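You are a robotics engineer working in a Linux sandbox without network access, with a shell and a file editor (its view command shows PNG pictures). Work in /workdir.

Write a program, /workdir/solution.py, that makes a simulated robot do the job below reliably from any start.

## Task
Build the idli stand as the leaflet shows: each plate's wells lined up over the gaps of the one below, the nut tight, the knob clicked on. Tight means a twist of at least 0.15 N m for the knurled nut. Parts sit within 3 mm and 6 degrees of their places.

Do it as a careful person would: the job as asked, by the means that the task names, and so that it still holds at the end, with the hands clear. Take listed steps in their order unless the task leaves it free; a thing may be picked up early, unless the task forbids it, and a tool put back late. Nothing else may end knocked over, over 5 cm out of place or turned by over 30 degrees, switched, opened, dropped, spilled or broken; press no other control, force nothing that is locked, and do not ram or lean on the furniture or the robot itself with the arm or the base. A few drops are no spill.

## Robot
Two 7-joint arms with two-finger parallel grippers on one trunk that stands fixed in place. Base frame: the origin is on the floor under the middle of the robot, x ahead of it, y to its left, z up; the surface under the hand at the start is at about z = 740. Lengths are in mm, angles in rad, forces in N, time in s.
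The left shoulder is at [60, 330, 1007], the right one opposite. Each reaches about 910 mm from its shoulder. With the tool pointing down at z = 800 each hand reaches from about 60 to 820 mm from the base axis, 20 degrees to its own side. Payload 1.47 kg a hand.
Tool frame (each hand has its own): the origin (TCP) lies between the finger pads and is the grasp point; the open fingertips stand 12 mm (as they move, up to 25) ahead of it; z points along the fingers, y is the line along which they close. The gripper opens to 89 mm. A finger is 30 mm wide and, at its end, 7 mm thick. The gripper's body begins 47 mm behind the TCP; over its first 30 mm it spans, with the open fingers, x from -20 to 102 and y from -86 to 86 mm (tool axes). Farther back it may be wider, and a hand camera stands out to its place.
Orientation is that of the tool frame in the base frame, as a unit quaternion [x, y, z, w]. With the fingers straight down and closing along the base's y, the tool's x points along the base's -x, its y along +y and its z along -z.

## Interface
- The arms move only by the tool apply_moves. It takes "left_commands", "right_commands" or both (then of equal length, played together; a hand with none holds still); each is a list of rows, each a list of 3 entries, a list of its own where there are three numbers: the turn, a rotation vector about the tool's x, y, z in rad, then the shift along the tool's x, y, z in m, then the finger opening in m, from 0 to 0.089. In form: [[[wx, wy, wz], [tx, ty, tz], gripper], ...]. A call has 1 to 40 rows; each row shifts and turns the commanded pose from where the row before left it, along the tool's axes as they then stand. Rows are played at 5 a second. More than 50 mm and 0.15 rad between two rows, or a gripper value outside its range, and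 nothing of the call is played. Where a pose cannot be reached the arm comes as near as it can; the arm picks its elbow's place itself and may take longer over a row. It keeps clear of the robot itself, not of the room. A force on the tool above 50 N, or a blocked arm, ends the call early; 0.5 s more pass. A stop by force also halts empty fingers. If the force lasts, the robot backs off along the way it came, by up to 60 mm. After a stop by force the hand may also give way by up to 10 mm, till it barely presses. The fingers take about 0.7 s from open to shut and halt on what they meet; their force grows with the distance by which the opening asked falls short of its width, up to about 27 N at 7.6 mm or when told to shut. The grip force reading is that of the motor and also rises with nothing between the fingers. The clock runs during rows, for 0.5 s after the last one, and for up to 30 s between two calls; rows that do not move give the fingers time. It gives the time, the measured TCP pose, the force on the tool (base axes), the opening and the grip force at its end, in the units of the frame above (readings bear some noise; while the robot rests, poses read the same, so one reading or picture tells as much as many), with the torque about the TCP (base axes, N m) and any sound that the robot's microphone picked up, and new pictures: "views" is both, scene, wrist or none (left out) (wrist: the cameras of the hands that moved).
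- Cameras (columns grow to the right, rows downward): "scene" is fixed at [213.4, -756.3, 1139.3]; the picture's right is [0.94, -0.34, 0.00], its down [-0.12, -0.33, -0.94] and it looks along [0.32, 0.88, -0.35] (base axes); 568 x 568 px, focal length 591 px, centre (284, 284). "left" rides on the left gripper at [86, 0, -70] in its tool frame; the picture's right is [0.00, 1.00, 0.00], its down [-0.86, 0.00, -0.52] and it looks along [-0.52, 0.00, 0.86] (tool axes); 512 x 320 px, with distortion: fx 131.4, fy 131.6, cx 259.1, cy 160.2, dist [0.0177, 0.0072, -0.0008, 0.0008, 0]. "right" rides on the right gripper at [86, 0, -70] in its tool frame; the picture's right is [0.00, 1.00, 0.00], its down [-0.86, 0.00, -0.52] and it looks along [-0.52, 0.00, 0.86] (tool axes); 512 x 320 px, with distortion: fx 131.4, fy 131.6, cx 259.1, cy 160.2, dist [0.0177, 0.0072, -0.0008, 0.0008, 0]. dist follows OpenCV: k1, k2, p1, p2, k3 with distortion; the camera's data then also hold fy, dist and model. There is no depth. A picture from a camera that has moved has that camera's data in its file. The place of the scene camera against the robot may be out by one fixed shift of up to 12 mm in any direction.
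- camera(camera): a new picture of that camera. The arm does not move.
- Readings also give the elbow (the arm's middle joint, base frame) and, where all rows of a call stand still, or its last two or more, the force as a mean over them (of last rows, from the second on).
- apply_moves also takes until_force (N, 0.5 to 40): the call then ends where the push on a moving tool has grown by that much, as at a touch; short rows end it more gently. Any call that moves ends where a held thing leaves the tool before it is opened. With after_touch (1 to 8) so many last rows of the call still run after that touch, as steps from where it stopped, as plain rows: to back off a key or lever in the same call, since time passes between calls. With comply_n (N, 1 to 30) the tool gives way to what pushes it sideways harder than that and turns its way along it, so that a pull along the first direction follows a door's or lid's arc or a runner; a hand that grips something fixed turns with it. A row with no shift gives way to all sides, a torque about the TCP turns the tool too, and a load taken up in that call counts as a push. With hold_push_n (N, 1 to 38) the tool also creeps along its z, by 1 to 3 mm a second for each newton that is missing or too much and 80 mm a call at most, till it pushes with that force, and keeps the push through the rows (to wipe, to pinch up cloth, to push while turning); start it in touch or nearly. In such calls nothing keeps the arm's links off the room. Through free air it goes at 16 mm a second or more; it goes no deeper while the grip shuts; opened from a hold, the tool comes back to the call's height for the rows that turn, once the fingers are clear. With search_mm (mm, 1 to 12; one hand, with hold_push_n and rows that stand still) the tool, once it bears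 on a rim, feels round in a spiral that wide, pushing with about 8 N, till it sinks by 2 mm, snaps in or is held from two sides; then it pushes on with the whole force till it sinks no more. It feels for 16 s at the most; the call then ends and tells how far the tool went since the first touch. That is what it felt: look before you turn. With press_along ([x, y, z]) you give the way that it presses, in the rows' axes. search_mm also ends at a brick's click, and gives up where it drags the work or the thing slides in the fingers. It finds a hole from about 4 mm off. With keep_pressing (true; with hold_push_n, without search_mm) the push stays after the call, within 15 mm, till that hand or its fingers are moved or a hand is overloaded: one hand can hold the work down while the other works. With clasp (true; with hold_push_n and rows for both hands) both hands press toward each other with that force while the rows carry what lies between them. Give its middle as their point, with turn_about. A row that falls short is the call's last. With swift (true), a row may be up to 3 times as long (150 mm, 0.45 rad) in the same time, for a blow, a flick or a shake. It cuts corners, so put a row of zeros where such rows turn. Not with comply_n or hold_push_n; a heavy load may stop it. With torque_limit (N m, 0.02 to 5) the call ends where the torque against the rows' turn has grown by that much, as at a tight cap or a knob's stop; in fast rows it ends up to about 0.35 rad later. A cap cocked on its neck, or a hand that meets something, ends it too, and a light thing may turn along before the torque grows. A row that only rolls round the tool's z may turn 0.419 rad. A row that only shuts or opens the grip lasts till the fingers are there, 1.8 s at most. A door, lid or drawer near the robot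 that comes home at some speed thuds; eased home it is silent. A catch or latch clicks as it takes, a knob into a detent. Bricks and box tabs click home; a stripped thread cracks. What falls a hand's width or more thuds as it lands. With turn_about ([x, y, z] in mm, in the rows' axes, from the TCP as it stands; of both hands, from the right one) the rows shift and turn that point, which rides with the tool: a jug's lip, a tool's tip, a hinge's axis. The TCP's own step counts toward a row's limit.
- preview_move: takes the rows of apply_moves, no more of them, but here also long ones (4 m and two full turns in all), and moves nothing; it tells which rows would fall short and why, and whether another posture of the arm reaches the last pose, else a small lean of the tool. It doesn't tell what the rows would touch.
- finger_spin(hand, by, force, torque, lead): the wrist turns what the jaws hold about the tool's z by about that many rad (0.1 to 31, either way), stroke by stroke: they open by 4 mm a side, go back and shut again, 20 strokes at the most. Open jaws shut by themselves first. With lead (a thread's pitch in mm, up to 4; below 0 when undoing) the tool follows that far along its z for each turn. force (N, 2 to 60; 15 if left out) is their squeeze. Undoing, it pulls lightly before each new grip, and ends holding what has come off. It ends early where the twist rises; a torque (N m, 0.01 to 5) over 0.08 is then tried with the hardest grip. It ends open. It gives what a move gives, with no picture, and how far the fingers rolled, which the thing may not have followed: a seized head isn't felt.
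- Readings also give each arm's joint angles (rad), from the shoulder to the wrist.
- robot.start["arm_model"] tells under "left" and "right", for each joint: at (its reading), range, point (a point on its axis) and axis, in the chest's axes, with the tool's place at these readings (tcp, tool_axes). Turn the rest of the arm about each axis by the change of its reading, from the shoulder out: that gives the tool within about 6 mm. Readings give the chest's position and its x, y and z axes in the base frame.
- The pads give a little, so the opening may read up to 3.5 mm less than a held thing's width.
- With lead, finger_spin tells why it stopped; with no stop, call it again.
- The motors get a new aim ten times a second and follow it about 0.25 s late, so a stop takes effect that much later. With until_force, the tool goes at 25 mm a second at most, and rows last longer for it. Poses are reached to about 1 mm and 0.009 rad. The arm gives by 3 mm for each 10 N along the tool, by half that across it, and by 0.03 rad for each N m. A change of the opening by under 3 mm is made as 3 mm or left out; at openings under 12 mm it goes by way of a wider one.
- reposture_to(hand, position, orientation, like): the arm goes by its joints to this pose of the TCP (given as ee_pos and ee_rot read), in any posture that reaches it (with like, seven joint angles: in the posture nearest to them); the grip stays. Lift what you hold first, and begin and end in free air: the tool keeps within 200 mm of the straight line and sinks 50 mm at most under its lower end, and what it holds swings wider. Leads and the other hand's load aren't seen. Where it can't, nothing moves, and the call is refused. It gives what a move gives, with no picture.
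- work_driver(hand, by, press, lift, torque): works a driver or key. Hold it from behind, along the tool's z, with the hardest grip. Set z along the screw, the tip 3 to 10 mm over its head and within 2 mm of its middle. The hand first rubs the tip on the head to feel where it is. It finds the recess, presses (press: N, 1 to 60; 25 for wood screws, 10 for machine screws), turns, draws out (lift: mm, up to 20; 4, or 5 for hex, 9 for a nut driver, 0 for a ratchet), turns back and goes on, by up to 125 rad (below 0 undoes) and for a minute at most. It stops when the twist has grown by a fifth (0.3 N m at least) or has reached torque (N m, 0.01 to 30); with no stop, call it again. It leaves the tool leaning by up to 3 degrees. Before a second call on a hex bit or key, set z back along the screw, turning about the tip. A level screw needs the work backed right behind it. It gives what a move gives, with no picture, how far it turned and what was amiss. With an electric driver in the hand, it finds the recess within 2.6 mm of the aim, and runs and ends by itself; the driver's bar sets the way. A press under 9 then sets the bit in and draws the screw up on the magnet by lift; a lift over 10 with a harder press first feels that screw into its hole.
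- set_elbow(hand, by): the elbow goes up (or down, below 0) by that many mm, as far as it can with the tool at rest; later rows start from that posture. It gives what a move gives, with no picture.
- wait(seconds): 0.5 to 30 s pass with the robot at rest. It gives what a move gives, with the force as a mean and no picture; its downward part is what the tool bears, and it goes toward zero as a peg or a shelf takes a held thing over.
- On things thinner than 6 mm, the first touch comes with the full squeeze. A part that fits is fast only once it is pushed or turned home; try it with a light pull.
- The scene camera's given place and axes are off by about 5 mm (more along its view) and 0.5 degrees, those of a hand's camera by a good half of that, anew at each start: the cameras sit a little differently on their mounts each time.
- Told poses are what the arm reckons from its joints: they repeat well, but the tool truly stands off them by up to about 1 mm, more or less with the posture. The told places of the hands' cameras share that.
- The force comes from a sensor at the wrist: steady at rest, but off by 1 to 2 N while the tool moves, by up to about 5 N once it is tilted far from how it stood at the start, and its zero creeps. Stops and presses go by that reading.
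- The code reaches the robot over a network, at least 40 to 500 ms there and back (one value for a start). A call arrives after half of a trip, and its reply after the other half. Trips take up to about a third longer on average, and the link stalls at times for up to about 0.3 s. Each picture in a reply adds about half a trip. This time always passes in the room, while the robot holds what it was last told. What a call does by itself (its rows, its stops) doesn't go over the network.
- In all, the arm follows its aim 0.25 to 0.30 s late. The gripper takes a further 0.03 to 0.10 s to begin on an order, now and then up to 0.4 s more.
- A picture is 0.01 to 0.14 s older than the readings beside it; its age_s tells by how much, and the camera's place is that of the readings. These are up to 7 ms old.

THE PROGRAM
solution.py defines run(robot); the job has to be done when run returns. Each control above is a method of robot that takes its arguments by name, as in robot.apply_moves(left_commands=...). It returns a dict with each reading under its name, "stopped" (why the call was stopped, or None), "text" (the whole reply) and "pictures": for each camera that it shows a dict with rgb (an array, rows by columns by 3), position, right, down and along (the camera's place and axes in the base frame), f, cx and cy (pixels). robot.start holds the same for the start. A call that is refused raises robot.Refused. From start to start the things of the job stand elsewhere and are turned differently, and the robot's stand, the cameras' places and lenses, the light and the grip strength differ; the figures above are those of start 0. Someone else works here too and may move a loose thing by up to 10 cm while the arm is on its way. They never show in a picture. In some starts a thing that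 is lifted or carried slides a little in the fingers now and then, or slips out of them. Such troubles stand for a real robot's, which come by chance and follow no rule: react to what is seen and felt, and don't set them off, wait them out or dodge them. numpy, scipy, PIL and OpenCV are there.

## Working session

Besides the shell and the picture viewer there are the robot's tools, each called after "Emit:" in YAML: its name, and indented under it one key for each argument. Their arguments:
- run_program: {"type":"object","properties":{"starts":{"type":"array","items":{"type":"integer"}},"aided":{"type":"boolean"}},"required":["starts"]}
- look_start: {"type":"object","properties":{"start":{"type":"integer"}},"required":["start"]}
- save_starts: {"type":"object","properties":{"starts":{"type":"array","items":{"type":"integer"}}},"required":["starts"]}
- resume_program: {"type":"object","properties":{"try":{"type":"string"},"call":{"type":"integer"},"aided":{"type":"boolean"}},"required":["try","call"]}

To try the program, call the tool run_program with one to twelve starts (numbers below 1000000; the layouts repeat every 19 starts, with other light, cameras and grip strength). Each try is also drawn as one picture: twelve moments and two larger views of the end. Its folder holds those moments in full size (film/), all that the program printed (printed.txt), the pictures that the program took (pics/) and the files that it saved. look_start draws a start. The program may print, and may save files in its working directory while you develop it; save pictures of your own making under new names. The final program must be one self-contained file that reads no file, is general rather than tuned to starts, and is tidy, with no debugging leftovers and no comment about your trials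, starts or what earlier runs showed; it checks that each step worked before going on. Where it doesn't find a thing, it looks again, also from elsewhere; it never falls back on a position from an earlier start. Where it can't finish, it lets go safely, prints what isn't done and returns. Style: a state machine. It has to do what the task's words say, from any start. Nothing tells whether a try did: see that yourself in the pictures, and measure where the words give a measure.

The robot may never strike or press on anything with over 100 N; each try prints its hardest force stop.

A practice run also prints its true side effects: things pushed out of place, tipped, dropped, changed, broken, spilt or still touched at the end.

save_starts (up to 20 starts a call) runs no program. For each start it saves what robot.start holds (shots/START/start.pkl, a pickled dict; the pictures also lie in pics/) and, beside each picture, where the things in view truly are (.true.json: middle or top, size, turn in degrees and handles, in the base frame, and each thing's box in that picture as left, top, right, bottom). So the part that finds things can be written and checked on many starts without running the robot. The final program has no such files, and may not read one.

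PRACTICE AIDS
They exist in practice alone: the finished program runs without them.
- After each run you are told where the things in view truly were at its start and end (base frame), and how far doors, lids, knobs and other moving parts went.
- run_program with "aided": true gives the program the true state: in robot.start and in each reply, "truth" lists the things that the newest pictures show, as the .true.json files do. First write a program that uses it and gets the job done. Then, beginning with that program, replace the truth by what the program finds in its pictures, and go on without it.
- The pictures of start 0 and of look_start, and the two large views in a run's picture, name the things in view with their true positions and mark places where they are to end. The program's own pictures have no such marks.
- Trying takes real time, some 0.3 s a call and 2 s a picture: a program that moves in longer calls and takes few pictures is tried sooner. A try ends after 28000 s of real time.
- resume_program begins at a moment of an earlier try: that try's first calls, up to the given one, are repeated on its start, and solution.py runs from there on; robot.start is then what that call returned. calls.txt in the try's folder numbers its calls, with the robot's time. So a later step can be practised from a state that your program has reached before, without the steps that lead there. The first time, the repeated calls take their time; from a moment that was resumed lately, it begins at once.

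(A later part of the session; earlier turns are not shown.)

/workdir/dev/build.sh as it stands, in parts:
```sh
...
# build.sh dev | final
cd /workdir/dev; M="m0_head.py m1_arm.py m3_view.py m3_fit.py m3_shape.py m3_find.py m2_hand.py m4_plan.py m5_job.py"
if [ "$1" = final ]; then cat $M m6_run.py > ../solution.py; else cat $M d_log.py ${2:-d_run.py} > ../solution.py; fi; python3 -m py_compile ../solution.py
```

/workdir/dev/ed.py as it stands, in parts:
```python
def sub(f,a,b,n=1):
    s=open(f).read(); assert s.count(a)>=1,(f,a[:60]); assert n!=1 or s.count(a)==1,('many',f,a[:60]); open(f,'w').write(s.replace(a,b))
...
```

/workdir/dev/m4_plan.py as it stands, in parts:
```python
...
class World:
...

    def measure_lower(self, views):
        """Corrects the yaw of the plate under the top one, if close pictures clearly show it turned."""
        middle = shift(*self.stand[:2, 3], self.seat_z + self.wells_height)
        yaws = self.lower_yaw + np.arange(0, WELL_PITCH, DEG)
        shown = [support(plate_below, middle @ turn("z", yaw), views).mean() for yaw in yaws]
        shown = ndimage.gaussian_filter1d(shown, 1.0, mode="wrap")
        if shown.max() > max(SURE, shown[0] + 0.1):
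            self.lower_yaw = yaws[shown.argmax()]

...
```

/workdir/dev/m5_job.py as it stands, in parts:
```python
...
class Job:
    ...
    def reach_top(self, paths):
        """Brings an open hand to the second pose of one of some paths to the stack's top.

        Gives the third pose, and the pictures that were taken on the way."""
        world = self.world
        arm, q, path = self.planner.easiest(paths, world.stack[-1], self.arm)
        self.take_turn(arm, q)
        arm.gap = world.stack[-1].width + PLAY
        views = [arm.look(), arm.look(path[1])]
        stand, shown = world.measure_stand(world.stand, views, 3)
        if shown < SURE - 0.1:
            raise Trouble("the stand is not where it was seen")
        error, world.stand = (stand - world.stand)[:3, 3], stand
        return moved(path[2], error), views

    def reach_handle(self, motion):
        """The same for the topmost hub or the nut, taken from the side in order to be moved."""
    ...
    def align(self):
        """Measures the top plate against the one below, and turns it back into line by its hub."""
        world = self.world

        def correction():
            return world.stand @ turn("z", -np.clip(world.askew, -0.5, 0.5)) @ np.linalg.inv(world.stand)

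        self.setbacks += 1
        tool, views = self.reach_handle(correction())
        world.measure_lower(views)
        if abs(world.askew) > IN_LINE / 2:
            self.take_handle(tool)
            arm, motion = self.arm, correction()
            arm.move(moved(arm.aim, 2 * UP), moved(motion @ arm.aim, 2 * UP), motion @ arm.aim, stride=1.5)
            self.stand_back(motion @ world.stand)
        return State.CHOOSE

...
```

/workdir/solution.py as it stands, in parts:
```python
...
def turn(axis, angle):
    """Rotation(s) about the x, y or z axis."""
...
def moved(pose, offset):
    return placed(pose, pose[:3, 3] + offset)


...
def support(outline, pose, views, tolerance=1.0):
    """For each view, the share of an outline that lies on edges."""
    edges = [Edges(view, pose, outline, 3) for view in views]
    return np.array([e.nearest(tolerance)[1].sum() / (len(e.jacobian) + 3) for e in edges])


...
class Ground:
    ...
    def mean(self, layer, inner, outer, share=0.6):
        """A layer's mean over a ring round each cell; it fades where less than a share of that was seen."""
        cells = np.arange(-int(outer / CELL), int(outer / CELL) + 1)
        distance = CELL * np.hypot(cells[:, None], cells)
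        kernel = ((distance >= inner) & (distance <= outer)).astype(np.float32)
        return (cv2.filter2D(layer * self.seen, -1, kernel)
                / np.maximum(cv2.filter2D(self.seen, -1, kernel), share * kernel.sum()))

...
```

View /tmp/m.png

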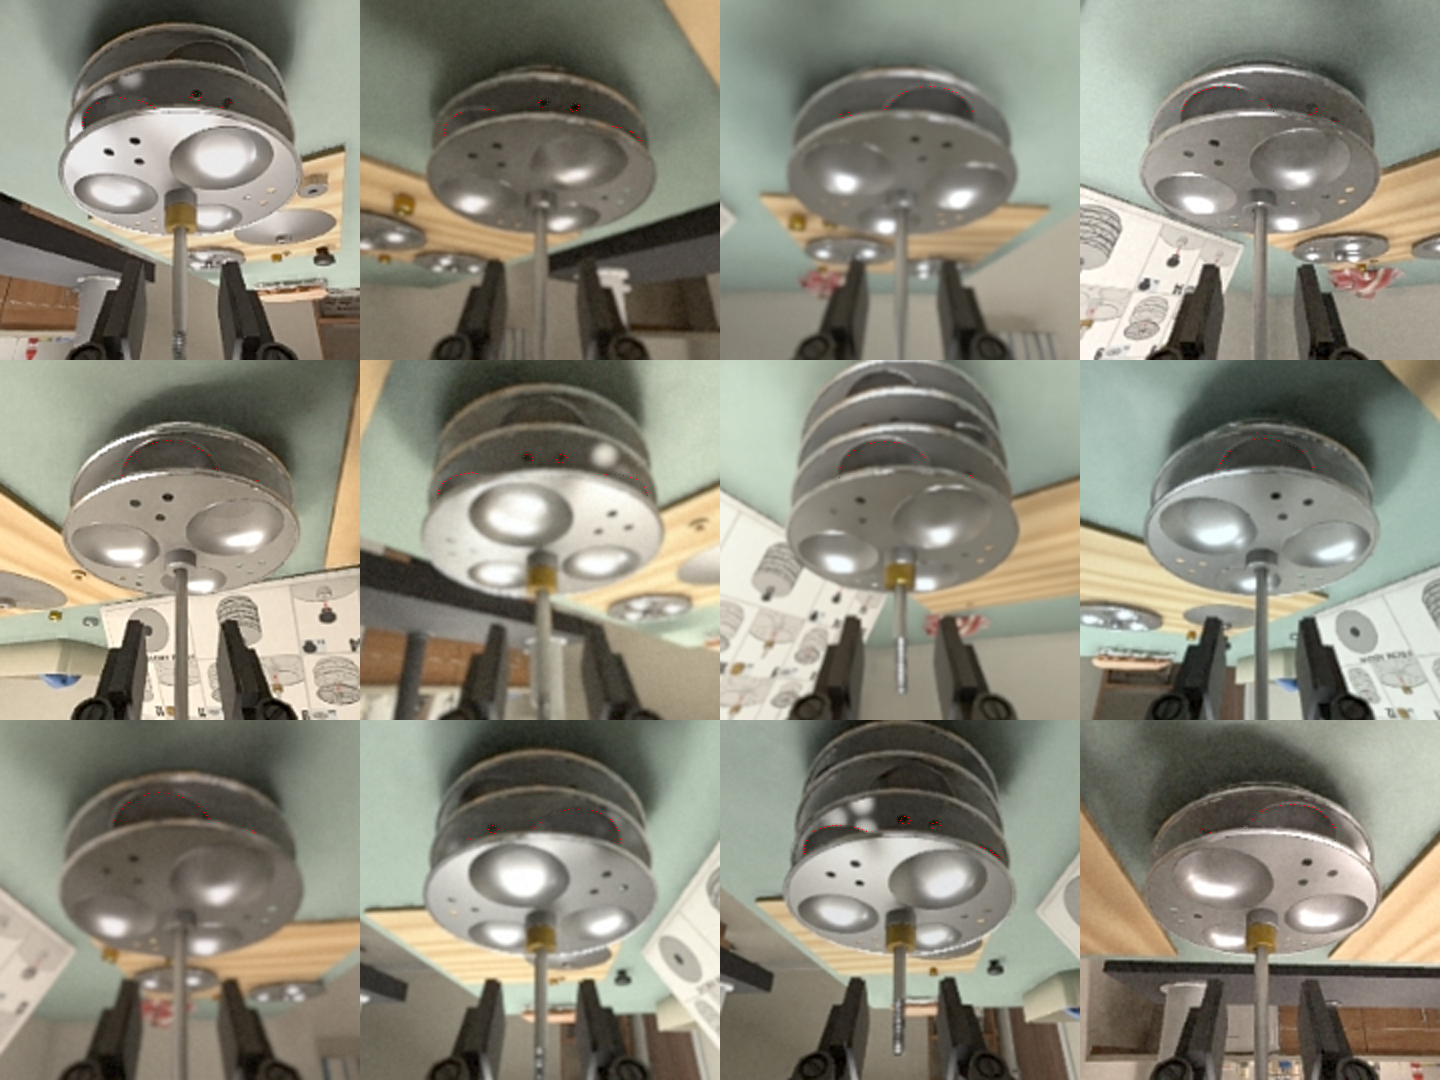

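```bash
cd /workdir/dev; export OMP_NUM_THREADS=1
python3 - <<'E'
import sys; sys.path.insert(0,'.')
from ed import *
sub('m4_plan.py','''    def measure_lower(self, views):
        """Corrects the yaw of the plate under the top one, if close pictures clearly show it turned."""''','''    def measure_lower(self, view):
        """Corrects the yaw of the plate under the top one, if a close picture clearly shows it turned."""''')
sub('m4_plan.py','''support(plate_below, middle @ turn("z", yaw), views).mean() for yaw in yaws]''','''support(plate_below, middle @ turn("z", yaw), [view])[0] for yaw in yaws]''')
sub('m5_job.py','''        Gives the third pose, and the pictures that were taken on the way."""''','''        Gives the third pose, and the picture that was taken at the second."""''')
sub('m5_job.py','''        return moved(path[2], error), views
''','''        return moved(path[2], error), views[-1]
''')
sub('m5_job.py','''        tool, views = self.reach_handle(correction())
        world.measure_lower(views)''','''        tool, view = self.reach_handle(correction())
        world.measure_lower(view)''')
E
./build.sh dev; echo "INJECT=dict(first=(1,7),most=6,count=5,kinds='p',span=(30,140),yaw=1)" >> ../solution.py; python3 -m py_compile ../solution.py
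```

```text
(no output)
```

Emit:
run_program:
  starts: [0,1,2,3,4,7,8,9,10,13,14,15]
  aided: true

```text
start 0: the program ran to its end; ended at 927 s after 399 calls; force stops 0; side effects: none; picture: runs/040_start0/film.png
truly, at the start (base frame, mm): idli stand foot middle [568.0, 110.0, 832.0], turned -73.0 degrees; idli plate middle [443.0, 461.0, 759.0], turned 100.0 degrees; brass spacer middle [636.0, 512.0, 755.0], turned 145.0 degrees; idli plate middle [443.0, 289.0, 759.0], turned 165.0 degrees; brass spacer middle [585.0, 250.0, 759.0], turned 90.0 degrees; idli plate middle [597.0, 375.0, 759.0], turned 130.0 degrees; brass spacer middle [645.0, 250.0, 759.0], turned 90.0 degrees; idli plate middle [443.0, -69.0, 759.0], turned -170.0 degrees; brass spacer middle [585.0, -30.0, 759.0], turned 90.0 degrees; idli plate middle [443.0, -241.0, 759.0], turned 115.0 degrees; brass spacer middle [565.0, -286.0, 755.0], turned -50.0 degrees; drip hood middle [597.0, -155.0, 759.0], turned 90.0 degrees; knurled nut middle [645.0, -30.0, 755.0], turned 90.0 degrees; black lifting knob middle [645.0, -280.0, 764.0], turned 90.0 degrees; hood board middle [520.0, -155.0, 749.0], turned -90.0 degrees; plate board middle [520.0, 375.0, 749.0], turned -90.0 degrees
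truly, at the end (base frame, mm): idli stand foot middle [569.0, 111.0, 832.0], turned -73.0 degrees; idli plate middle [569.0, 111.0, 839.0], turned 104.0 degrees; brass spacer middle [569.0, 111.0, 855.0], turned 145.0 degrees; idli plate middle [569.0, 112.0, 767.0], turned 164.0 degrees; idli plate middle [569.0, 112.0, 815.0], turned 163.0 degrees; idli plate middle [569.0, 112.0, 791.0], turned -137.0 degrees; idli plate middle [569.0, 112.0, 863.0], turned 164.0 degrees; brass spacer middle [569.0, 111.0, 879.0], turned -81.0 degrees; drip hood middle [597.0, -155.0, 759.0], turned 90.0 degrees; knurled nut middle [645.0, -30.0, 755.0], turned 90.0 degrees; black lifting knob middle [645.0, -280.0, 764.0], turned 90.0 degrees; plate board middle [520.0, 375.0, 749.0], turned -90.0 degrees; folded orange t-shirt middle [535.0, -694.0, 771.0], turned -89.0 degrees; folded white t-shirt middle [545.0, -690.0, 750.0], turned -91.0 degrees
Not done: hood (step 11), nut (step 12),

start 1: the program ran to its end; ended at 884 s after 406 calls; force stops 0; side effects: none; picture: runs/040_start1/film.png
truly, at the start (base frame, mm): idli stand foot middle [482.0, 54.0, 832.0], turned -116.0 degrees; idli plate middle [393.0, 411.0, 759.0], turned 100.0 degrees; brass spacer middle [500.0, 459.0, 755.0], turned 169.0 degrees; idli plate middle [393.0, 239.0, 759.0], turned 165.0 degrees; brass spacer middle [535.0, 200.0, 759.0], turned 90.0 degrees; idli plate middle [547.0, 325.0, 759.0], turned 130.0 degrees; brass spacer middle [595.0, 200.0, 759.0], turned 90.0 degrees; idli plate middle [376.0, -124.0, 759.0], turned -170.0 degrees; brass spacer middle [517.0, -84.0, 759.0], turned 90.0 degrees; idli plate middle [377.0, -296.0, 759.0], turned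 115.0 degrees; brass spacer middle [519.0, -334.0, 759.0], turned 90.0 degrees; drip hood middle [530.0, -209.0, 759.0], turned 90.0 degrees; knurled nut middle [577.0, -83.0, 755.0], turned 90.0 degrees; black lifting knob middle [579.0, -333.0, 764.0], turned 90.0 degrees; hood board middle [453.0, -209.0, 749.0], turned -90.0 degrees; plate board middle [470.0, 325.0, 749.0], turned -90.0 degrees
truly, at the end (base frame, mm): idli stand foot middle [482.0, 54.0, 832.0], turned -116.0 degrees; idli plate middle [393.0, 411.0, 759.0], turned 100.0 degrees; brass spacer middle [500.0, 459.0, 755.0], turned 169.0 degrees; idli plate middle [481.0, 54.0, 767.0], turned 149.0 degrees; idli plate middle [482.0, 55.0, 815.0], turned 152.0 degrees; idli plate middle [481.0, 55.0, 791.0], turned -151.0 degrees; idli plate middle [377.0, -296.0, 759.0], turned 115.0 degrees; brass spacer middle [482.0, 55.0, 832.0], turned 84.0 degrees; drip hood middle [530.0, -209.0, 759.0], turned 90.0 degrees; knurled nut middle [577.0, -83.0, 755.0], turned 90.0 degrees; black lifting knob middle [579.0, -333.0, 764.0], turned 90.0 degrees; plate board middle [470.0, 325.0, 749.0], turned -90.0 degrees; folded orange t-shirt middle [485.0, -744.0, 771.0], turned -89.0 degrees; folded white t-shirt middle [495.0, -740.0, 750.0], turned -91.0 degrees; red napkin middle [627.0, 627.0, 755.0], its own corners [[659.0, 660.0, 741.0], [709.0, 610.0, 741.0], [672.0, 549.0, 741.0], [536.0, 702.0, 741.0]], 32% lying open; hood board middle [453.0, -209.0, 749.0], turned -90.0 degrees
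Not done: plate (step 7), spacer (step 8

start 2: the program ran to its end; ended at 1435 s after 644 calls; force stops 0; side effects: none; picture: runs/040_start2/film.png
truly, at the start (base frame, mm): idli stand foot middle [589.0, 219.0, 832.0], turned -81.0 degrees; idli plate middle [493.0, 561.0, 759.0], turned 100.0 degrees; brass spacer middle [714.0, 605.0, 755.0], turned -167.0 degrees; idli plate middle [493.0, 389.0, 759.0], turned 165.0 degrees; brass spacer middle [658.0, 346.0, 755.0], turned 154.0 degrees; idli plate middle [647.0, 475.0, 759.0], turned 130.0 degrees; brass spacer middle [695.0, 350.0, 759.0], turned 90.0 degrees; idli plate middle [493.0, 31.0, 759.0], turned -170.0 degrees; brass spacer middle [635.0, 70.0, 759.0], turned 90.0 degrees; idli plate middle [493.0, -141.0, 759.0], turned 115.0 degrees; brass spacer middle [660.0, -163.0, 755.0], turned 66.0 degrees; drip hood middle [647.0, -55.0, 759.0], turned 90.0 degrees; knurled nut middle [695.0, 70.0, 755.0], turned 90.0 degrees; black lifting knob middle [718.0, -178.0, 764.0], turned -13.0 degrees; hood board middle [570.0, -55.0, 749.0], turned -90.0 degrees; plate board middle [570.0, 475.0, 749.0], turned -90.0 degrees
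truly, at the end (base frame, mm): idli stand foot middle [589.0, 220.0, 832.0], turned -81.0 degrees; idli plate middle [590.0, 220.0, 815.0], turned 77.0 degrees; idli plate middle [589.0, 221.0, 791.0], turned 136.0 degrees; idli plate middle [589.0, 220.0, 839.0], turned 137.0 degrees; idli plate middle [589.0, 221.0, 767.0], turned -165.0 degrees; idli plate middle [589.0, 220.0, 863.0], turned 78.0 degrees; brass spacer middle [589.0, 220.0, 879.0], turned 80.0 degrees; drip hood middle [647.0, -55.0, 759.0], turned 90.0 degrees; knurled nut middle [695.0, 70.0, 755.0], turned 90.0 degrees; black lifting knob middle [718.0, -178.0, 764.0], turned -13.0 degrees; plate board middle [570.0, 475.0, 749.0], turned -90.0 degrees; folded orange t-shirt middle [585.0, -594.0, 771.0], turned -89.0 degrees; folded white t-shirt middle [595.0, -590.0, 750.0], turned -91.0 degrees
Not done: hood (step 11), nut (step 12),

start 3: the program ran to its end; ended at 786 s after 357 calls; force stops 0; side effects: none; picture: runs/040_start3/film.png
truly, at the start (base frame, mm): idli stand foot middle [633.0, 64.0, 832.0], turned 90.0 degrees; idli plate middle [543.0, 411.0, 759.0], turned 100.0 degrees; brass spacer middle [714.0, 465.0, 755.0], turned -105.0 degrees; idli plate middle [543.0, 239.0, 759.0], turned 165.0 degrees; brass spacer middle [690.0, 184.0, 757.0], turned 35.0 degrees; idli plate middle [697.0, 325.0, 759.0], turned 130.0 degrees; brass spacer middle [745.0, 200.0, 759.0], turned 90.0 degrees; idli plate middle [542.0, -124.0, 759.0], turned -170.0 degrees; brass spacer middle [881.0, -223.0, 746.0], turned -89.0 degrees; idli plate middle [543.0, -296.0, 759.0], turned 115.0 degrees; brass spacer middle [683.0, -317.0, 755.0], turned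 -149.0 degrees; drip hood middle [697.0, -210.0, 759.0], turned 90.0 degrees; knurled nut middle [744.0, -85.0, 755.0], turned 90.0 degrees; black lifting knob middle [745.0, -335.0, 764.0], turned 90.0 degrees; plate board middle [620.0, 325.0, 749.0], turned -90.0 degrees; hood board middle [620.0, -210.0, 749.0], turned -90.0 degrees
truly, at the end (base frame, mm): idli stand foot middle [632.0, 67.0, 832.0], turned 90.0 degrees; idli plate middle [544.0, -125.0, 759.0], turned -90.0 degrees; brass spacer middle [714.0, 465.0, 755.0], turned -105.0 degrees; idli plate middle [632.0, 68.0, 767.0], turned 165.0 degrees; brass spacer middle [632.0, 67.0, 808.0], turned 10.0 degrees; idli plate middle [697.0, 325.0, 759.0], turned 130.0 degrees; idli plate middle [632.0, 67.0, 791.0], turned -134.0 degrees; brass spacer middle [881.0, -223.0, 746.0], turned -89.0 degrees; idli plate middle [543.0, -296.0, 759.0], turned 115.0 degrees; brass spacer middle [683.0, -317.0, 755.0], turned -149.0 degrees; drip hood middle [697.0, -210.0, 759.0], turned 90.0 degrees; knurled nut middle [745.0, -85.0, 755.0], turned 90.0 degrees; black lifting knob middle [745.0, -335.0, 764.0], turned 90.0 degrees; plate board middle [620.0, 325.0, 749.0], turned -90.0 degrees
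Not done: plate (step 5), spacer (step 6

start 4: the program ran to its end; ended at 695 s after 328 calls; force stops 0; side effects: none; picture: runs/040_start4/film.png
truly, at the start (base frame, mm): idli stand foot middle [571.0, 112.0, 832.0], turned -103.0 degrees; idli plate middle [493.0, 461.0, 759.0], turned 100.0 degrees; brass spacer middle [672.0, 535.0, 755.0], turned 15.0 degrees; idli plate middle [493.0, 289.0, 759.0], turned 165.0 degrees; brass spacer middle [635.0, 250.0, 759.0], turned 90.0 degrees; idli plate middle [647.0, 375.0, 759.0], turned 130.0 degrees; brass spacer middle [695.0, 250.0, 759.0], turned 90.0 degrees; idli plate middle [486.0, -71.0, 759.0], turned -171.0 degrees; brass spacer middle [628.0, -34.0, 759.0], turned 89.0 degrees; idli plate middle [482.0, -243.0, 759.0], turned 114.0 degrees; brass spacer middle [748.0, -197.0, 746.0], turned 180.0 degrees; drip hood middle [638.0, -160.0, 759.0], turned 89.0 degrees; knurled nut middle [805.0, -170.0, 746.0], turned -10.0 degrees; black lifting knob middle [675.0, -267.0, 764.0], turned 43.0 degrees; plate board middle [570.0, 375.0, 749.0], turned -90.0 degrees; hood board middle [561.0, -158.0, 749.0], turned -91.0 degrees
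truly, at the end (base frame, mm): idli stand foot middle [573.0, 113.0, 832.0], turned -103.0 degrees; idli plate middle [493.0, 461.0, 759.0], turned 100.0 degrees; brass spacer middle [672.0, 536.0, 755.0], turned 15.0 degrees; idli plate middle [573.0, 112.0, 791.0], turned 135.0 degrees; idli plate middle [573.0, 113.0, 815.0], turned 75.0 degrees; brass spacer middle [573.0, 113.0, 832.0], turned 85.0 degrees; idli plate middle [572.0, 113.0, 767.0], turned -164.0 degrees; idli plate middle [482.0, -243.0, 759.0], turned 114.0 degrees; brass spacer middle [748.0, -197.0, 746.0], turned 180.0 degrees; drip hood middle [638.0, -160.0, 759.0], turned 89.0 degrees; knurled nut middle [805.0, -170.0, 746.0], turned -10.0 degrees; black lifting knob middle [675.0, -267.0, 764.0], turned 43.0 degrees; plate board middle [570.0, 376.0, 749.0], turned -90.0 degrees; folded orange t-shirt middle [585.0, -694.0, 771.0], turned -89.0 degrees; folded white t-shirt middle [595.0, -690.0, 750.0], turned -91.0 degrees
Not done: plate (step 7), spacer (step 8

start 7: the program ran to its end; ended at 1139 s after 517 calls; force stops 0; side effects: none; picture: runs/040_start7/film.png
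truly, at the start (base frame, mm): idli stand foot middle [524.0, 162.0, 832.0], turned -92.0 degrees; idli plate middle [443.0, 511.0, 759.0], turned 100.0 degrees; brass spacer middle [633.0, 577.0, 755.0], turned -11.0 degrees; idli plate middle [443.0, 339.0, 759.0], turned 165.0 degrees; brass spacer middle [585.0, 300.0, 759.0], turned 90.0 degrees; idli plate middle [597.0, 425.0, 759.0], turned 130.0 degrees; brass spacer middle [645.0, 300.0, 759.0], turned 90.0 degrees; idli plate middle [443.0, -19.0, 759.0], turned -170.0 degrees; brass spacer middle [585.0, 20.0, 759.0], turned 90.0 degrees; idli plate middle [443.0, -191.0, 759.0], turned 115.0 degrees; brass spacer middle [585.0, -230.0, 759.0], turned 90.0 degrees; drip hood middle [597.0, -105.0, 759.0], turned 90.0 degrees; knurled nut middle [645.0, 20.0, 755.0], turned 90.0 degrees; black lifting knob middle [692.0, -218.0, 755.0], turned 122.0 degrees; hood board middle [520.0, -105.0, 749.0], turned -90.0 degrees; plate board middle [520.0, 425.0, 749.0], turned -90.0 degrees
truly, at the end (base frame, mm): idli stand foot middle [523.0, 161.0, 832.0], turned -92.0 degrees; idli plate middle [524.0, 161.0, 839.0], turned 134.0 degrees; brass spacer middle [523.0, 161.0, 855.0], turned -15.0 degrees; idli plate middle [523.0, 161.0, 791.0], turned 134.0 degrees; idli plate middle [523.0, 162.0, 815.0], turned 75.0 degrees; idli plate middle [523.0, 161.0, 767.0], turned -165.0 degrees; idli plate middle [523.0, 161.0, 863.0], turned -166.0 degrees; drip hood middle [523.0, 161.0, 887.0], turned 95.0 degrees; knurled nut middle [645.0, 20.0, 755.0], turned 90.0 degrees; black lifting knob middle [692.0, -218.0, 755.0], turned 122.0 degrees; plate board middle [520.0, 425.0, 749.0], turned -90.0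 degrees; folded orange t-shirt middle [535.0, -644.0, 771.0], turned -89.0 degrees; folded white t-shirt middle [545.0, -640.0, 750.0], turned -91.0 degrees
Not done: nut (step 12), knob (step 13)

start 8: the program ran to its end; ended at 597 s after 266 calls; force stops 0; side effects: none; picture: runs/040_start8/film.png
truly, at the start (base frame, mm): idli stand foot middle [599.0, 114.0, 832.0], turned -94.0 degrees; idli plate middle [446.0, 481.0, 759.0], turned -104.0 degrees; brass spacer middle [667.0, 537.0, 755.0], turned -131.0 degrees; idli plate middle [493.0, 289.0, 759.0], turned 165.0 degrees; brass spacer middle [635.0, 250.0, 759.0], turned 90.0 degrees; idli plate middle [647.0, 375.0, 759.0], turned 130.0 degrees; brass spacer middle [695.0, 250.0, 759.0], turned 90.0 degrees; idli plate middle [493.0, -69.0, 759.0], turned -170.0 degrees; brass spacer middle [635.0, -30.0, 759.0], turned 90.0 degrees; idli plate middle [493.0, -241.0, 759.0], turned 115.0 degrees; brass spacer middle [651.0, -278.0, 758.0], turned 36.0 degrees; drip hood middle [647.0, -155.0, 759.0], turned 90.0 degrees; knurled nut middle [691.0, -18.0, 755.0], turned 121.0 degrees; black lifting knob middle [803.0, -283.0, 755.0], turned 176.0 degrees; plate board middle [570.0, 375.0, 749.0], turned -90.0 degrees; hood board middle [570.0, -155.0, 749.0], turned -90.0 degrees
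truly, at the end (base frame, mm): idli stand foot middle [600.0, 113.0, 832.0], turned -94.0 degrees; idli plate middle [600.0, 113.0, 815.0], turned 172.0 degrees; idli plate middle [600.0, 113.0, 767.0], turned 165.0 degrees; idli plate middle [600.0, 113.0, 791.0], turned -135.0 degrees; idli plate middle [493.0, -241.0, 759.0], turned 115.0 degrees; brass spacer middle [651.0, -278.0, 758.0], turned 36.0 degrees; drip hood middle [647.0, -155.0, 759.0], turned 90.0 degrees; knurled nut middle [691.0, -18.0, 755.0], turned 121.0 degrees; black lifting knob middle [803.0, -283.0, 755.0], turned 176.0 degrees; plate board middle [570.0, 375.0, 749.0], turned -90.0 degrees; folded orange t-shirt middle [585.0, -694.0, 771.0], turned -89.0 degrees; folded white t-shirt middle [595.0, -690.0, 750.0], turned -91.0 degrees
Not done: spacer (step 6), plate (step 7

start 9: the program ran to its end; ended at 1749 s after 712 calls; force stops 0; side effects: none; picture: runs/040_start9/film.png
truly, at the start (base frame, mm): idli stand foot middle [440.0, 66.0, 832.0], turned -9.0 degrees; idli plate middle [393.0, 411.0, 759.0], turned 100.0 degrees; brass spacer middle [620.0, 496.0, 751.0], turned -15.0 degrees; idli plate middle [393.0, 239.0, 759.0], turned 165.0 degrees; brass spacer middle [548.0, 192.0, 758.0], turned -150.0 degrees; idli plate middle [547.0, 325.0, 759.0], turned 130.0 degrees; brass spacer middle [595.0, 200.0, 759.0], turned 90.0 degrees; idli plate middle [391.0, -114.0, 759.0], turned -172.0 degrees; brass spacer middle [534.0, -80.0, 759.0], turned 88.0 degrees; idli plate middle [386.0, -286.0, 759.0], turned 113.0 degrees; brass spacer middle [526.0, -330.0, 759.0], turned 88.0 degrees; drip hood middle [542.0, -205.0, 759.0],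 turned 88.0 degrees; knurled nut middle [743.0, -261.0, 746.0], turned -148.0 degrees; black lifting knob middle [600.0, -335.0, 764.0], turned 106.0 degrees; plate board middle [470.0, 325.0, 749.0], turned -90.0 degrees; hood board middle [465.0, -203.0, 749.0], turned -92.0 degrees
truly, at the end (base frame, mm): idli stand foot middle [441.0, 65.0, 832.0], turned -9.0 degrees; idli plate middle [441.0, 66.0, 839.0], turned 136.0 degrees; brass spacer middle [441.0, 66.0, 855.0], turned 5.0 degrees; idli plate middle [441.0, 66.0, 791.0], turned 135.0 degrees; idli plate middle [441.0, 66.0, 815.0], turned -165.0 degrees; idli plate middle [441.0, 66.0, 767.0], turned -165.0 degrees; brass spacer middle [390.0, 23.0, 749.0], turned 38.0 degrees; idli plate middle [441.0, 66.0, 863.0], turned 77.0 degrees; drip hood middle [542.0, -205.0, 759.0], turned 88.0 degrees; knurled nut middle [743.0, -261.0, 746.0], turned -148.0 degrees; black lifting knob middle [600.0, -335.0, 764.0], turned 106.0 degrees; plate board middle [470.0, 325.0, 749.0], turned -90.0 degrees; folded orange t-shirt middle [485.0, -744.0, 771.0], turned -89.0 degrees; red napkin middle [627.0, 624.0, 754.0], its own corners [[659.0, 660.0, 741.0], [709.0, 610.0, 741.0], [673.0, 556.0, 741.0], [530.0, 697.0, 741.0]], 32% lying open; folded white t-shirt middle [495.0, -740.0, 750.0], turned -91.0 degrees; hood board middle [465.0, -203.0, 749.0], turned -92.0 degrees
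Not done: spacer (step 10), hood (step 1

start 10: the program ran to its end; ended at 1129 s after 438 calls; force stops 0; side effects: none; picture: runs/040_start10/film.png
truly, at the start (base frame, mm): idli stand foot middle [661.0, 5.0, 832.0], turned -10.0 degrees; idli plate middle [500.0, 374.0, 759.0], turned 174.0 degrees; brass spacer middle [627.0, 408.0, 755.0], turned -118.0 degrees; idli plate middle [543.0, 189.0, 759.0], turned 165.0 degrees; brass spacer middle [685.0, 150.0, 759.0], turned 90.0 degrees; idli plate middle [697.0, 275.0, 759.0], turned 130.0 degrees; brass spacer middle [761.0, 146.0, 757.0], turned 94.0 degrees; idli plate middle [543.0, -169.0, 759.0], turned -170.0 degrees; brass spacer middle [685.0, -130.0, 759.0], turned 90.0 degrees; idli plate middle [543.0, -341.0, 759.0], turned 115.0 degrees; brass spacer middle [685.0, -380.0, 759.0], turned 90.0 degrees; drip hood middle [697.0, -255.0, 759.0], turned 90.0 degrees; knurled nut middle [849.0, -344.0, 746.0], turned -110.0 degrees; black lifting knob middle [737.0, -373.0, 764.0], turned 42.0 degrees; hood board middle [620.0, -255.0, 749.0], turned -90.0 degrees; plate board middle [620.0, 275.0, 749.0], turned -90.0 degrees
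truly, at the end (base frame, mm): idli stand foot middle [663.0, 6.0, 832.0], turned -10.0 degrees; idli plate middle [500.0, 374.0, 759.0], turned 174.0 degrees; brass spacer middle [663.0, 6.0, 855.0], turned -126.0 degrees; idli plate middle [663.0, 6.0, 767.0], turned 165.0 degrees; idli plate middle [663.0, 5.0, 839.0], turned 107.0 degrees; brass spacer middle [761.0, 146.0, 757.0], turned 94.0 degrees; idli plate middle [663.0, 6.0, 791.0], turned -135.0 degrees; idli plate middle [663.0, 6.0, 815.0], turned 167.0 degrees; drip hood middle [697.0, -255.0, 759.0], turned 90.0 degrees; knurled nut middle [849.0, -344.0, 746.0], turned -110.0 degrees; black lifting knob middle [737.0, -373.0, 764.0], turned 42.0 degrees; plate board middle [620.0, 276.0, 749.0], turned -90.0 degrees; hood board middle [620.0, -255.0, 749.0], turned -90.0 degrees
Not done: plate (step 9), spacer (step 1

start 13: the program ran to its end; ended at 1069 s after 435 calls; force stops 0; side effects: none; picture: runs/040_start13/film.png
truly, at the start (base frame, mm): idli stand foot middle [661.0, 201.0, 832.0], turned -88.0 degrees; idli plate middle [543.0, 561.0, 759.0], turned 100.0 degrees; brass spacer middle [668.0, 634.0, 755.0], turned 157.0 degrees; idli plate middle [478.0, 227.0, 750.0], turned -77.0 degrees; brass spacer middle [688.0, 332.0, 755.0], turned -84.0 degrees; idli plate middle [697.0, 475.0, 759.0], turned 130.0 degrees; brass spacer middle [744.0, 335.0, 758.0], turned 173.0 degrees; idli plate middle [527.0, 29.0, 759.0], turned -170.0 degrees; brass spacer middle [668.0, 69.0, 759.0], turned 90.0 degrees; idli plate middle [528.0, -143.0, 759.0], turned 115.0 degrees; brass spacer middle [652.0, -184.0, 755.0], turned -10.0 degrees; drip hood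 middle [681.0, -56.0, 759.0], turned 90.0 degrees; knurled nut middle [728.0, 70.0, 755.0], turned 90.0 degrees; black lifting knob middle [789.0, -165.0, 755.0], turned -84.0 degrees; hood board middle [604.0, -56.0, 749.0], turned -90.0 degrees
truly, at the end (base frame, mm): idli stand foot middle [660.0, 202.0, 832.0], turned -88.0 degrees; idli plate middle [660.0, 202.0, 791.0], turned 60.0 degrees; idli plate middle [458.0, 192.0, 750.0], turned -69.0 degrees; idli plate middle [660.0, 202.0, 767.0], turned 120.0 degrees; brass spacer middle [744.0, 335.0, 758.0], turned 173.0 degrees; idli plate middle [661.0, 202.0, 815.0], turned -123.0 degrees; idli plate middle [660.0, 202.0, 839.0], turned 178.0 degrees; brass spacer middle [660.0, 202.0, 855.0], turned -8.0 degrees; drip hood middle [682.0, -56.0, 759.0], turned 91.0 degrees; knurled nut middle [728.0, 70.0, 755.0], turned 91.0 degrees; black lifting knob middle [789.0, -165.0, 755.0], turned -84.0 degrees; plate board middle [620.0, 475.0, 749.0], turned -90.0 degrees; folded orange t-shirt middle [635.0, -594.0, 771.0], turned -89.0 degrees; folded white t-shirt middle [645.0, -590.0, 750.0], turned -91.0 degrees
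Not done: plate (step 9), spacer (step 1

start 14: the program ran to its end; ended at 1439 s after 714 calls; force stops 0; side effects: none; picture: runs/040_start14/film.png
truly, at the start (base frame, mm): idli stand foot middle [643.0, 165.0, 832.0], turned -88.0 degrees; idli plate middle [490.0, 574.0, 759.0], turned -80.0 degrees; brass spacer middle [633.0, 583.0, 755.0], turned -17.0 degrees; idli plate middle [543.0, 339.0, 759.0], turned 165.0 degrees; brass spacer middle [687.0, 282.0, 755.0], turned 118.0 degrees; idli plate middle [697.0, 425.0, 759.0], turned 130.0 degrees; brass spacer middle [745.0, 300.0, 759.0], turned 90.0 degrees; idli plate middle [528.0, -20.0, 759.0], turned -169.0 degrees; brass spacer middle [670.0, 20.0, 759.0], turned 91.0 degrees; idli plate middle [530.0, -192.0, 759.0], turned 116.0 degrees; brass spacer middle [672.0, -230.0, 759.0], turned 91.0 degrees; drip hood middle [683.0, -105.0, 759.0], turned 91.0 degrees; knurled nut middle [730.0, 21.0, 755.0], turned 91.0 degrees; black lifting knob middle [798.0, -215.0, 755.0], turned -180.0 degrees; hood board middle [606.0, -105.0, 749.0], turned -89.0 degrees
truly, at the end (base frame, mm): idli stand foot middle [645.0, 165.0, 832.0], turned -88.0 degrees; idli plate middle [490.0, 574.0, 759.0], turned -80.0 degrees; brass spacer middle [633.0, 583.0, 755.0], turned -17.0 degrees; idli plate middle [645.0, 165.0, 815.0], turned 59.0 degrees; idli plate middle [645.0, 165.0, 839.0], turned 119.0 degrees; idli plate middle [645.0, 165.0, 767.0], turned -180.0 degrees; idli plate middle [645.0, 165.0, 791.0], turned 119.0 degrees; brass spacer middle [672.0, -230.0, 759.0], turned 91.0 degrees; drip hood middle [683.0, -105.0, 759.0], turned 91.0 degrees; knurled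 nut middle [730.0, 21.0, 755.0], turned 91.0 degrees; black lifting knob middle [798.0, -215.0, 755.0], turned -180.0 degrees; plate board middle [620.0, 425.0, 749.0], turned -90.0 degrees; folded orange t-shirt middle [635.0, -644.0, 771.0], turned -89.0 degrees; folded white t-shirt middle [645.0, -640.0, 750.0], turned -91.0 degrees
Not done: spacer (step 8), plate (step 9

start 15: the program ran to its end; ended at 901 s after 351 calls; force stops 0; side effects: none; picture: runs/040_start15/film.png
truly, at the start (base frame, mm): idli stand foot middle [460.0, 210.0, 832.0], turned -90.0 degrees; idli plate middle [343.0, 561.0, 759.0], turned 100.0 degrees; brass spacer middle [558.0, 608.0, 755.0], turned -128.0 degrees; idli plate middle [277.0, 218.0, 750.0], turned -109.0 degrees; brass spacer middle [464.0, 333.0, 755.0], turned -32.0 degrees; idli plate middle [497.0, 475.0, 759.0], turned 130.0 degrees; brass spacer middle [545.0, 350.0, 759.0], turned 90.0 degrees; idli plate middle [344.0, 25.0, 759.0], turned -171.0 degrees; brass spacer middle [670.0, -56.0, 746.0], turned 143.0 degrees; idli plate middle [340.0, -147.0, 759.0], turned 114.0 degrees; brass spacer middle [481.0, -189.0, 759.0], turned 89.0 degrees; drip hood middle [496.0, -65.0, 759.0], turned 89.0 degrees; knurled nut middle [547.0, 59.0, 755.0], turned 89.0 degrees; black lifting knob middle [541.0, -191.0, 764.0], turned 89.0 degrees; hood board middle [419.0, -63.0, 749.0], turned -91.0 degrees; plate board middle [420.0, 475.0, 749.0], turned -90.0 degrees
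truly, at the end (base frame, mm): idli stand foot middle [462.0, 209.0, 832.0], turned -90.0 degrees; idli plate middle [343.0, 561.0, 759.0], turned 100.0 degrees; brass spacer middle [558.0, 608.0, 755.0], turned -128.0 degrees; idli plate middle [462.0, 209.0, 767.0], turned -105.0 degrees; brass spacer middle [462.0, 209.0, 808.0], turned -39.0 degrees; idli plate middle [345.0, 25.0, 759.0], turned 120.0 degrees; brass spacer middle [545.0, 350.0, 759.0], turned 90.0 degrees; idli plate middle [462.0, 209.0, 791.0], turned -172.0 degrees; idli plate middle [340.0, -147.0, 759.0], turned 114.0 degrees; brass spacer middle [481.0, -189.0, 759.0], turned 89.0 degrees; drip hood middle [496.0, -65.0, 759.0], turned 89.0 degrees; knurled nut middle [547.0, 59.0, 755.0], turned 89.0 degrees; black lifting knob middle [541.0, -191.0, 764.0], turned 89.0 degrees; folded orange t-shirt middle [435.0, -595.0, 771.0], turned -89.0 degrees; plate board middle [420.0, 475.0, 749.0], turned -90.0 degrees; folded white t-shirt middle [445.0, -590.0, 750.0], turned -91.0 degrees
Not done: plate (step 5), spacer (step 6
```

```bash
cd /workdir/dev; for s in 0 1 2 3 4 7 8 9 10 13 14 15; do echo "== $s"; grep "^!!\|lower\|align\|slide\|STAGE" ../runs/040_start$s/trace.txt | cut -c1-130; done
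```

```text
== 0
!! INJECT yaw 22.6 at 6 late False
     lower 133.8 -> 133.8 askew 23.4
[7 t554 c228 cpu1] align 
     lower 133.8 -> 133.8 askew 6.0
[7 t578 c238 cpu1] align 
!! INJECT plate 32 of 158
!! carry: the plate has left the fingers
!! Not done: hood (step 11), nut (step 12), knob (step 13)
== 1
!! INJECT yaw -5.2 at 4 late True
!! thread: the plate has left the fingers
!! carry: the spacer has left the fingers
!! carry: the spacer has left the fingers
[5 t597 c286 cpu5] choose spacer left [545.   90.  746.5] cost 2.84 STAGE
     lower 59.6 -> 59.6 askew -4.7
[6 t740 c342 cpu1] align 
     lower 59.6 -> 59.6 askew 6.3
[6 t763 c352 cpu1] align 
     lower 59.6 -> 59.6 askew -7.6
[6 t786 c362 cpu1] align 
     lower 59.6 -> 59.6 askew 6.7
[6 t808 c372 cpu1] align 
     lower 59.6 -> 59.6 askew -7.4
[6 t831 c382 cpu1] align 
     lower 59.6 -> 59.6 askew 7.7
[6 t853 c392 cpu1] align 
     lower 59.6 -> 59.6 askew -8.5
[6 t876 c402 cpu1] align 
!! Not done: plate (step 7), spacer (step 8), plate (step 9), spacer (step 10), hood (step 11), nut (step 12), knob (step 13)
== 2
!! INJECT yaw 19.4 at 6 late True
!! grasp: the plate has left the fingers
     lower 166.9 -> 166.9 askew 19.6
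[8 t874 c378 cpu1] align 
!! INJECT plate 43 of 158
!! carry: the plate has left the fingers
[8 t1007 c446 cpu1] choose plate right [494.7 103.8 754.6] cost 0.35 STAGE
!! set_down: the right arm was stopped: stopped in row 3 (right hand): the held thing left the tool; the commanded pose is now the
!! carry: the spacer has left the fingers
!! Not done: hood (step 11), nut (step 12), knob (step 13)
== 3
!! INJECT yaw 20.8 at 2 late True
     lower -104.3 -> -104.3 askew 20.9
[4 t384 c166 cpu1] align 
     lower -104.3 -> -104.3 askew 5.5
[4 t412 c179 cpu1] align 
     lower -104.3 -> -104.3 askew 5.2
[4 t434 c189 cpu1] align 
     lower -104.3 -> -104.3 askew 5.5
[4 t462 c202 cpu1] align 
!! INJECT plate 98 of 158
!! carry: the plate has left the fingers
!! regrip: the plate is not on the rod
[4 t605 c274 cpu1] choose plate left [563.6 192.9 754.6] cost 1.44 STAGE
[4 t633 c286 cpu1] choose plate left [562.7 194.5 754.8] cost 2.04 STAGE
!! Not done: plate (step 5), spacer (step 6), plate (step 7), spacer (step 8), plate (step 9), spacer (step 10), hood (step 11), n
== 4
!! INJECT yaw 16.6 at 2 late False
     lower -74.7 -> -74.7 askew 16.9
[3 t315 c141 cpu1] align 
!! INJECT plate 90 of 158
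!! carry: the plate has left the fingers
!! regrip: the plate is not on the rod
!! Not done: plate (step 7), spacer (step 8), plate (step 9), spacer (step 10), hood (step 11), nut (step 12), knob (step 13)
== 7
!! INJECT yaw -16.8 at 6 late True
     lower 44.5 -> 44.5 askew -15.8
[8 t667 c292 cpu1] align 
!! INJECT plate 79 of 158
!! carry: the plate has left the fingers
[8 t795 c359 cpu1] choose plate right [459.8 -24.2 755.1] cost 0.60 STAGE
!! Not done: nut (step 12), knob (step 13)
== 8
!! INJECT yaw 10.9 at 4 late False
     lower 74.6 -> 74.6 askew 10.9
[5 t449 c200 cpu1] align 
     lower 74.6 -> 74.6 askew 7.6
[5 t471 c210 cpu1] align 
     lower 74.6 -> 74.6 askew 6.4
[5 t494 c220 cpu1] align 
     lower 74.6 -> 74.6 askew 5.8
[5 t517 c230 cpu1] align 
     lower 74.6 -> 74.6 askew 6.2
[5 t540 c240 cpu1] align 
     lower 74.6 -> 74.6 askew 7.9
[5 t563 c250 cpu1] align 
     lower 74.6 -> 74.6 askew 6.8
[5 t586 c260 cpu1] align 
!! Not done: spacer (step 6), plate (step 7), spacer (step 8), plate (step 9), spacer (step 10), hood (step 11), nut (step 12), kn
== 9
!! INJECT yaw -6.4 at 4 late True
!! grasp: the plate has left the fingers
!! carry: the spacer has left the fingers
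!! approach: the plate is not where it was seen
     lower 104.6 -> 104.6 askew -6.0
[6 t963 c384 cpu1] align 
     lower 104.6 -> 104.6 askew 7.2
[6 t988 c394 cpu1] align 
     lower 104.6 -> 104.6 askew -8.3
[6 t1013 c404 cpu1] align 
!! INJECT plate 87 of 158
!! carry: the plate has left the fingers
!! regrip: the plate is not on the rod
!! grasp: the spacer has left the fingers
!! INJECT plate 113 of 158
!! carry: the plate has left the fingers
!! regrip: the plate is not on the rod
!! Not done: spacer (step 10), hood (step 11), nut (step 12), knob (step 13)
== 10
!! INJECT yaw -22.6 at 4 late False
!! thread: the right arm fell short
!! set_down: the plate cannot be brought to its place as it is held
     lower 74.5 -> 74.5 askew -20.6
[5 t492 c182 cpu1] align 
!! grasp: the plate has left the fingers
!! INJECT plate 122 of 158
!! carry: the plate has left the fingers
!! regrip: the plate is not on the rod
!! Not done: plate (step 9), spacer (step 10), hood (step 11), nut (step 12), knob (step 13)
== 13
!! INJECT yaw 19.2 at 4 late True
!! carry: the plate has left the fingers
!! regrip: the plate is not on the rod
     lower 30.2 -> 30.2 askew 19.2
[6 t717 c284 cpu1] align 
     lower 30.2 -> 30.2 askew 7.6
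[6 t748 c297 cpu1] align 
!! INJECT plate 95 of 158
!! carry: the plate has left the fingers
!! regrip: the plate is not on the rod
!! Not done: plate (step 9), spacer (step 10), hood (step 11), nut (step 12), knob (step 13)
== 14
!! INJECT yaw 22.9 at 2 late True
     lower 30.6 -> 30.6 askew 20.8
[4 t361 c153 cpu1] align 
     lower 30.6 -> 30.6 askew -5.9
[4 t384 c163 cpu1] align 
!! grasp: the plate has left the fingers
!! approach: the plate is not where it was seen
!! INJECT plate 77 of 158
!! carry: the plate has left the fingers
!! grasp: the plate has left the fingers
!! carry: the plate has left the fingers
!! INJECT plate 39 of 158
!! carry: the plate has left the fingers
!! grasp: the plate has left the fingers
!! Not done: spacer (step 8), plate (step 9), spacer (step 10), hood (step 11), nut (step 12), knob (step 13)
== 15
!! INJECT yaw 9.1 at 2 late False
     lower 104.7 -> 104.7 askew 9.5
[3 t360 c134 cpu1] align 
!! INJECT plate 128 of 158
!! carry: the plate has left the fingers
!! regrip: the plate is not on the rod
!! carry: the top plate has turned out of line
     lower 104.7 -> 104.7 askew -8.6
[4 t824 c321 cpu1] align 
     lower 104.7 -> 104.7 askew 6.7
[4 t851 c331 cpu1] align 
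     lower 104.7 -> 104.7 askew -5.7
[4 t886 c344 cpu1] align 
!! Not done: plate (step 5), spacer (step 6), plate (step 7), spacer (step 8), plate (step 9), spacer (step 10), hood (step 11), n
```

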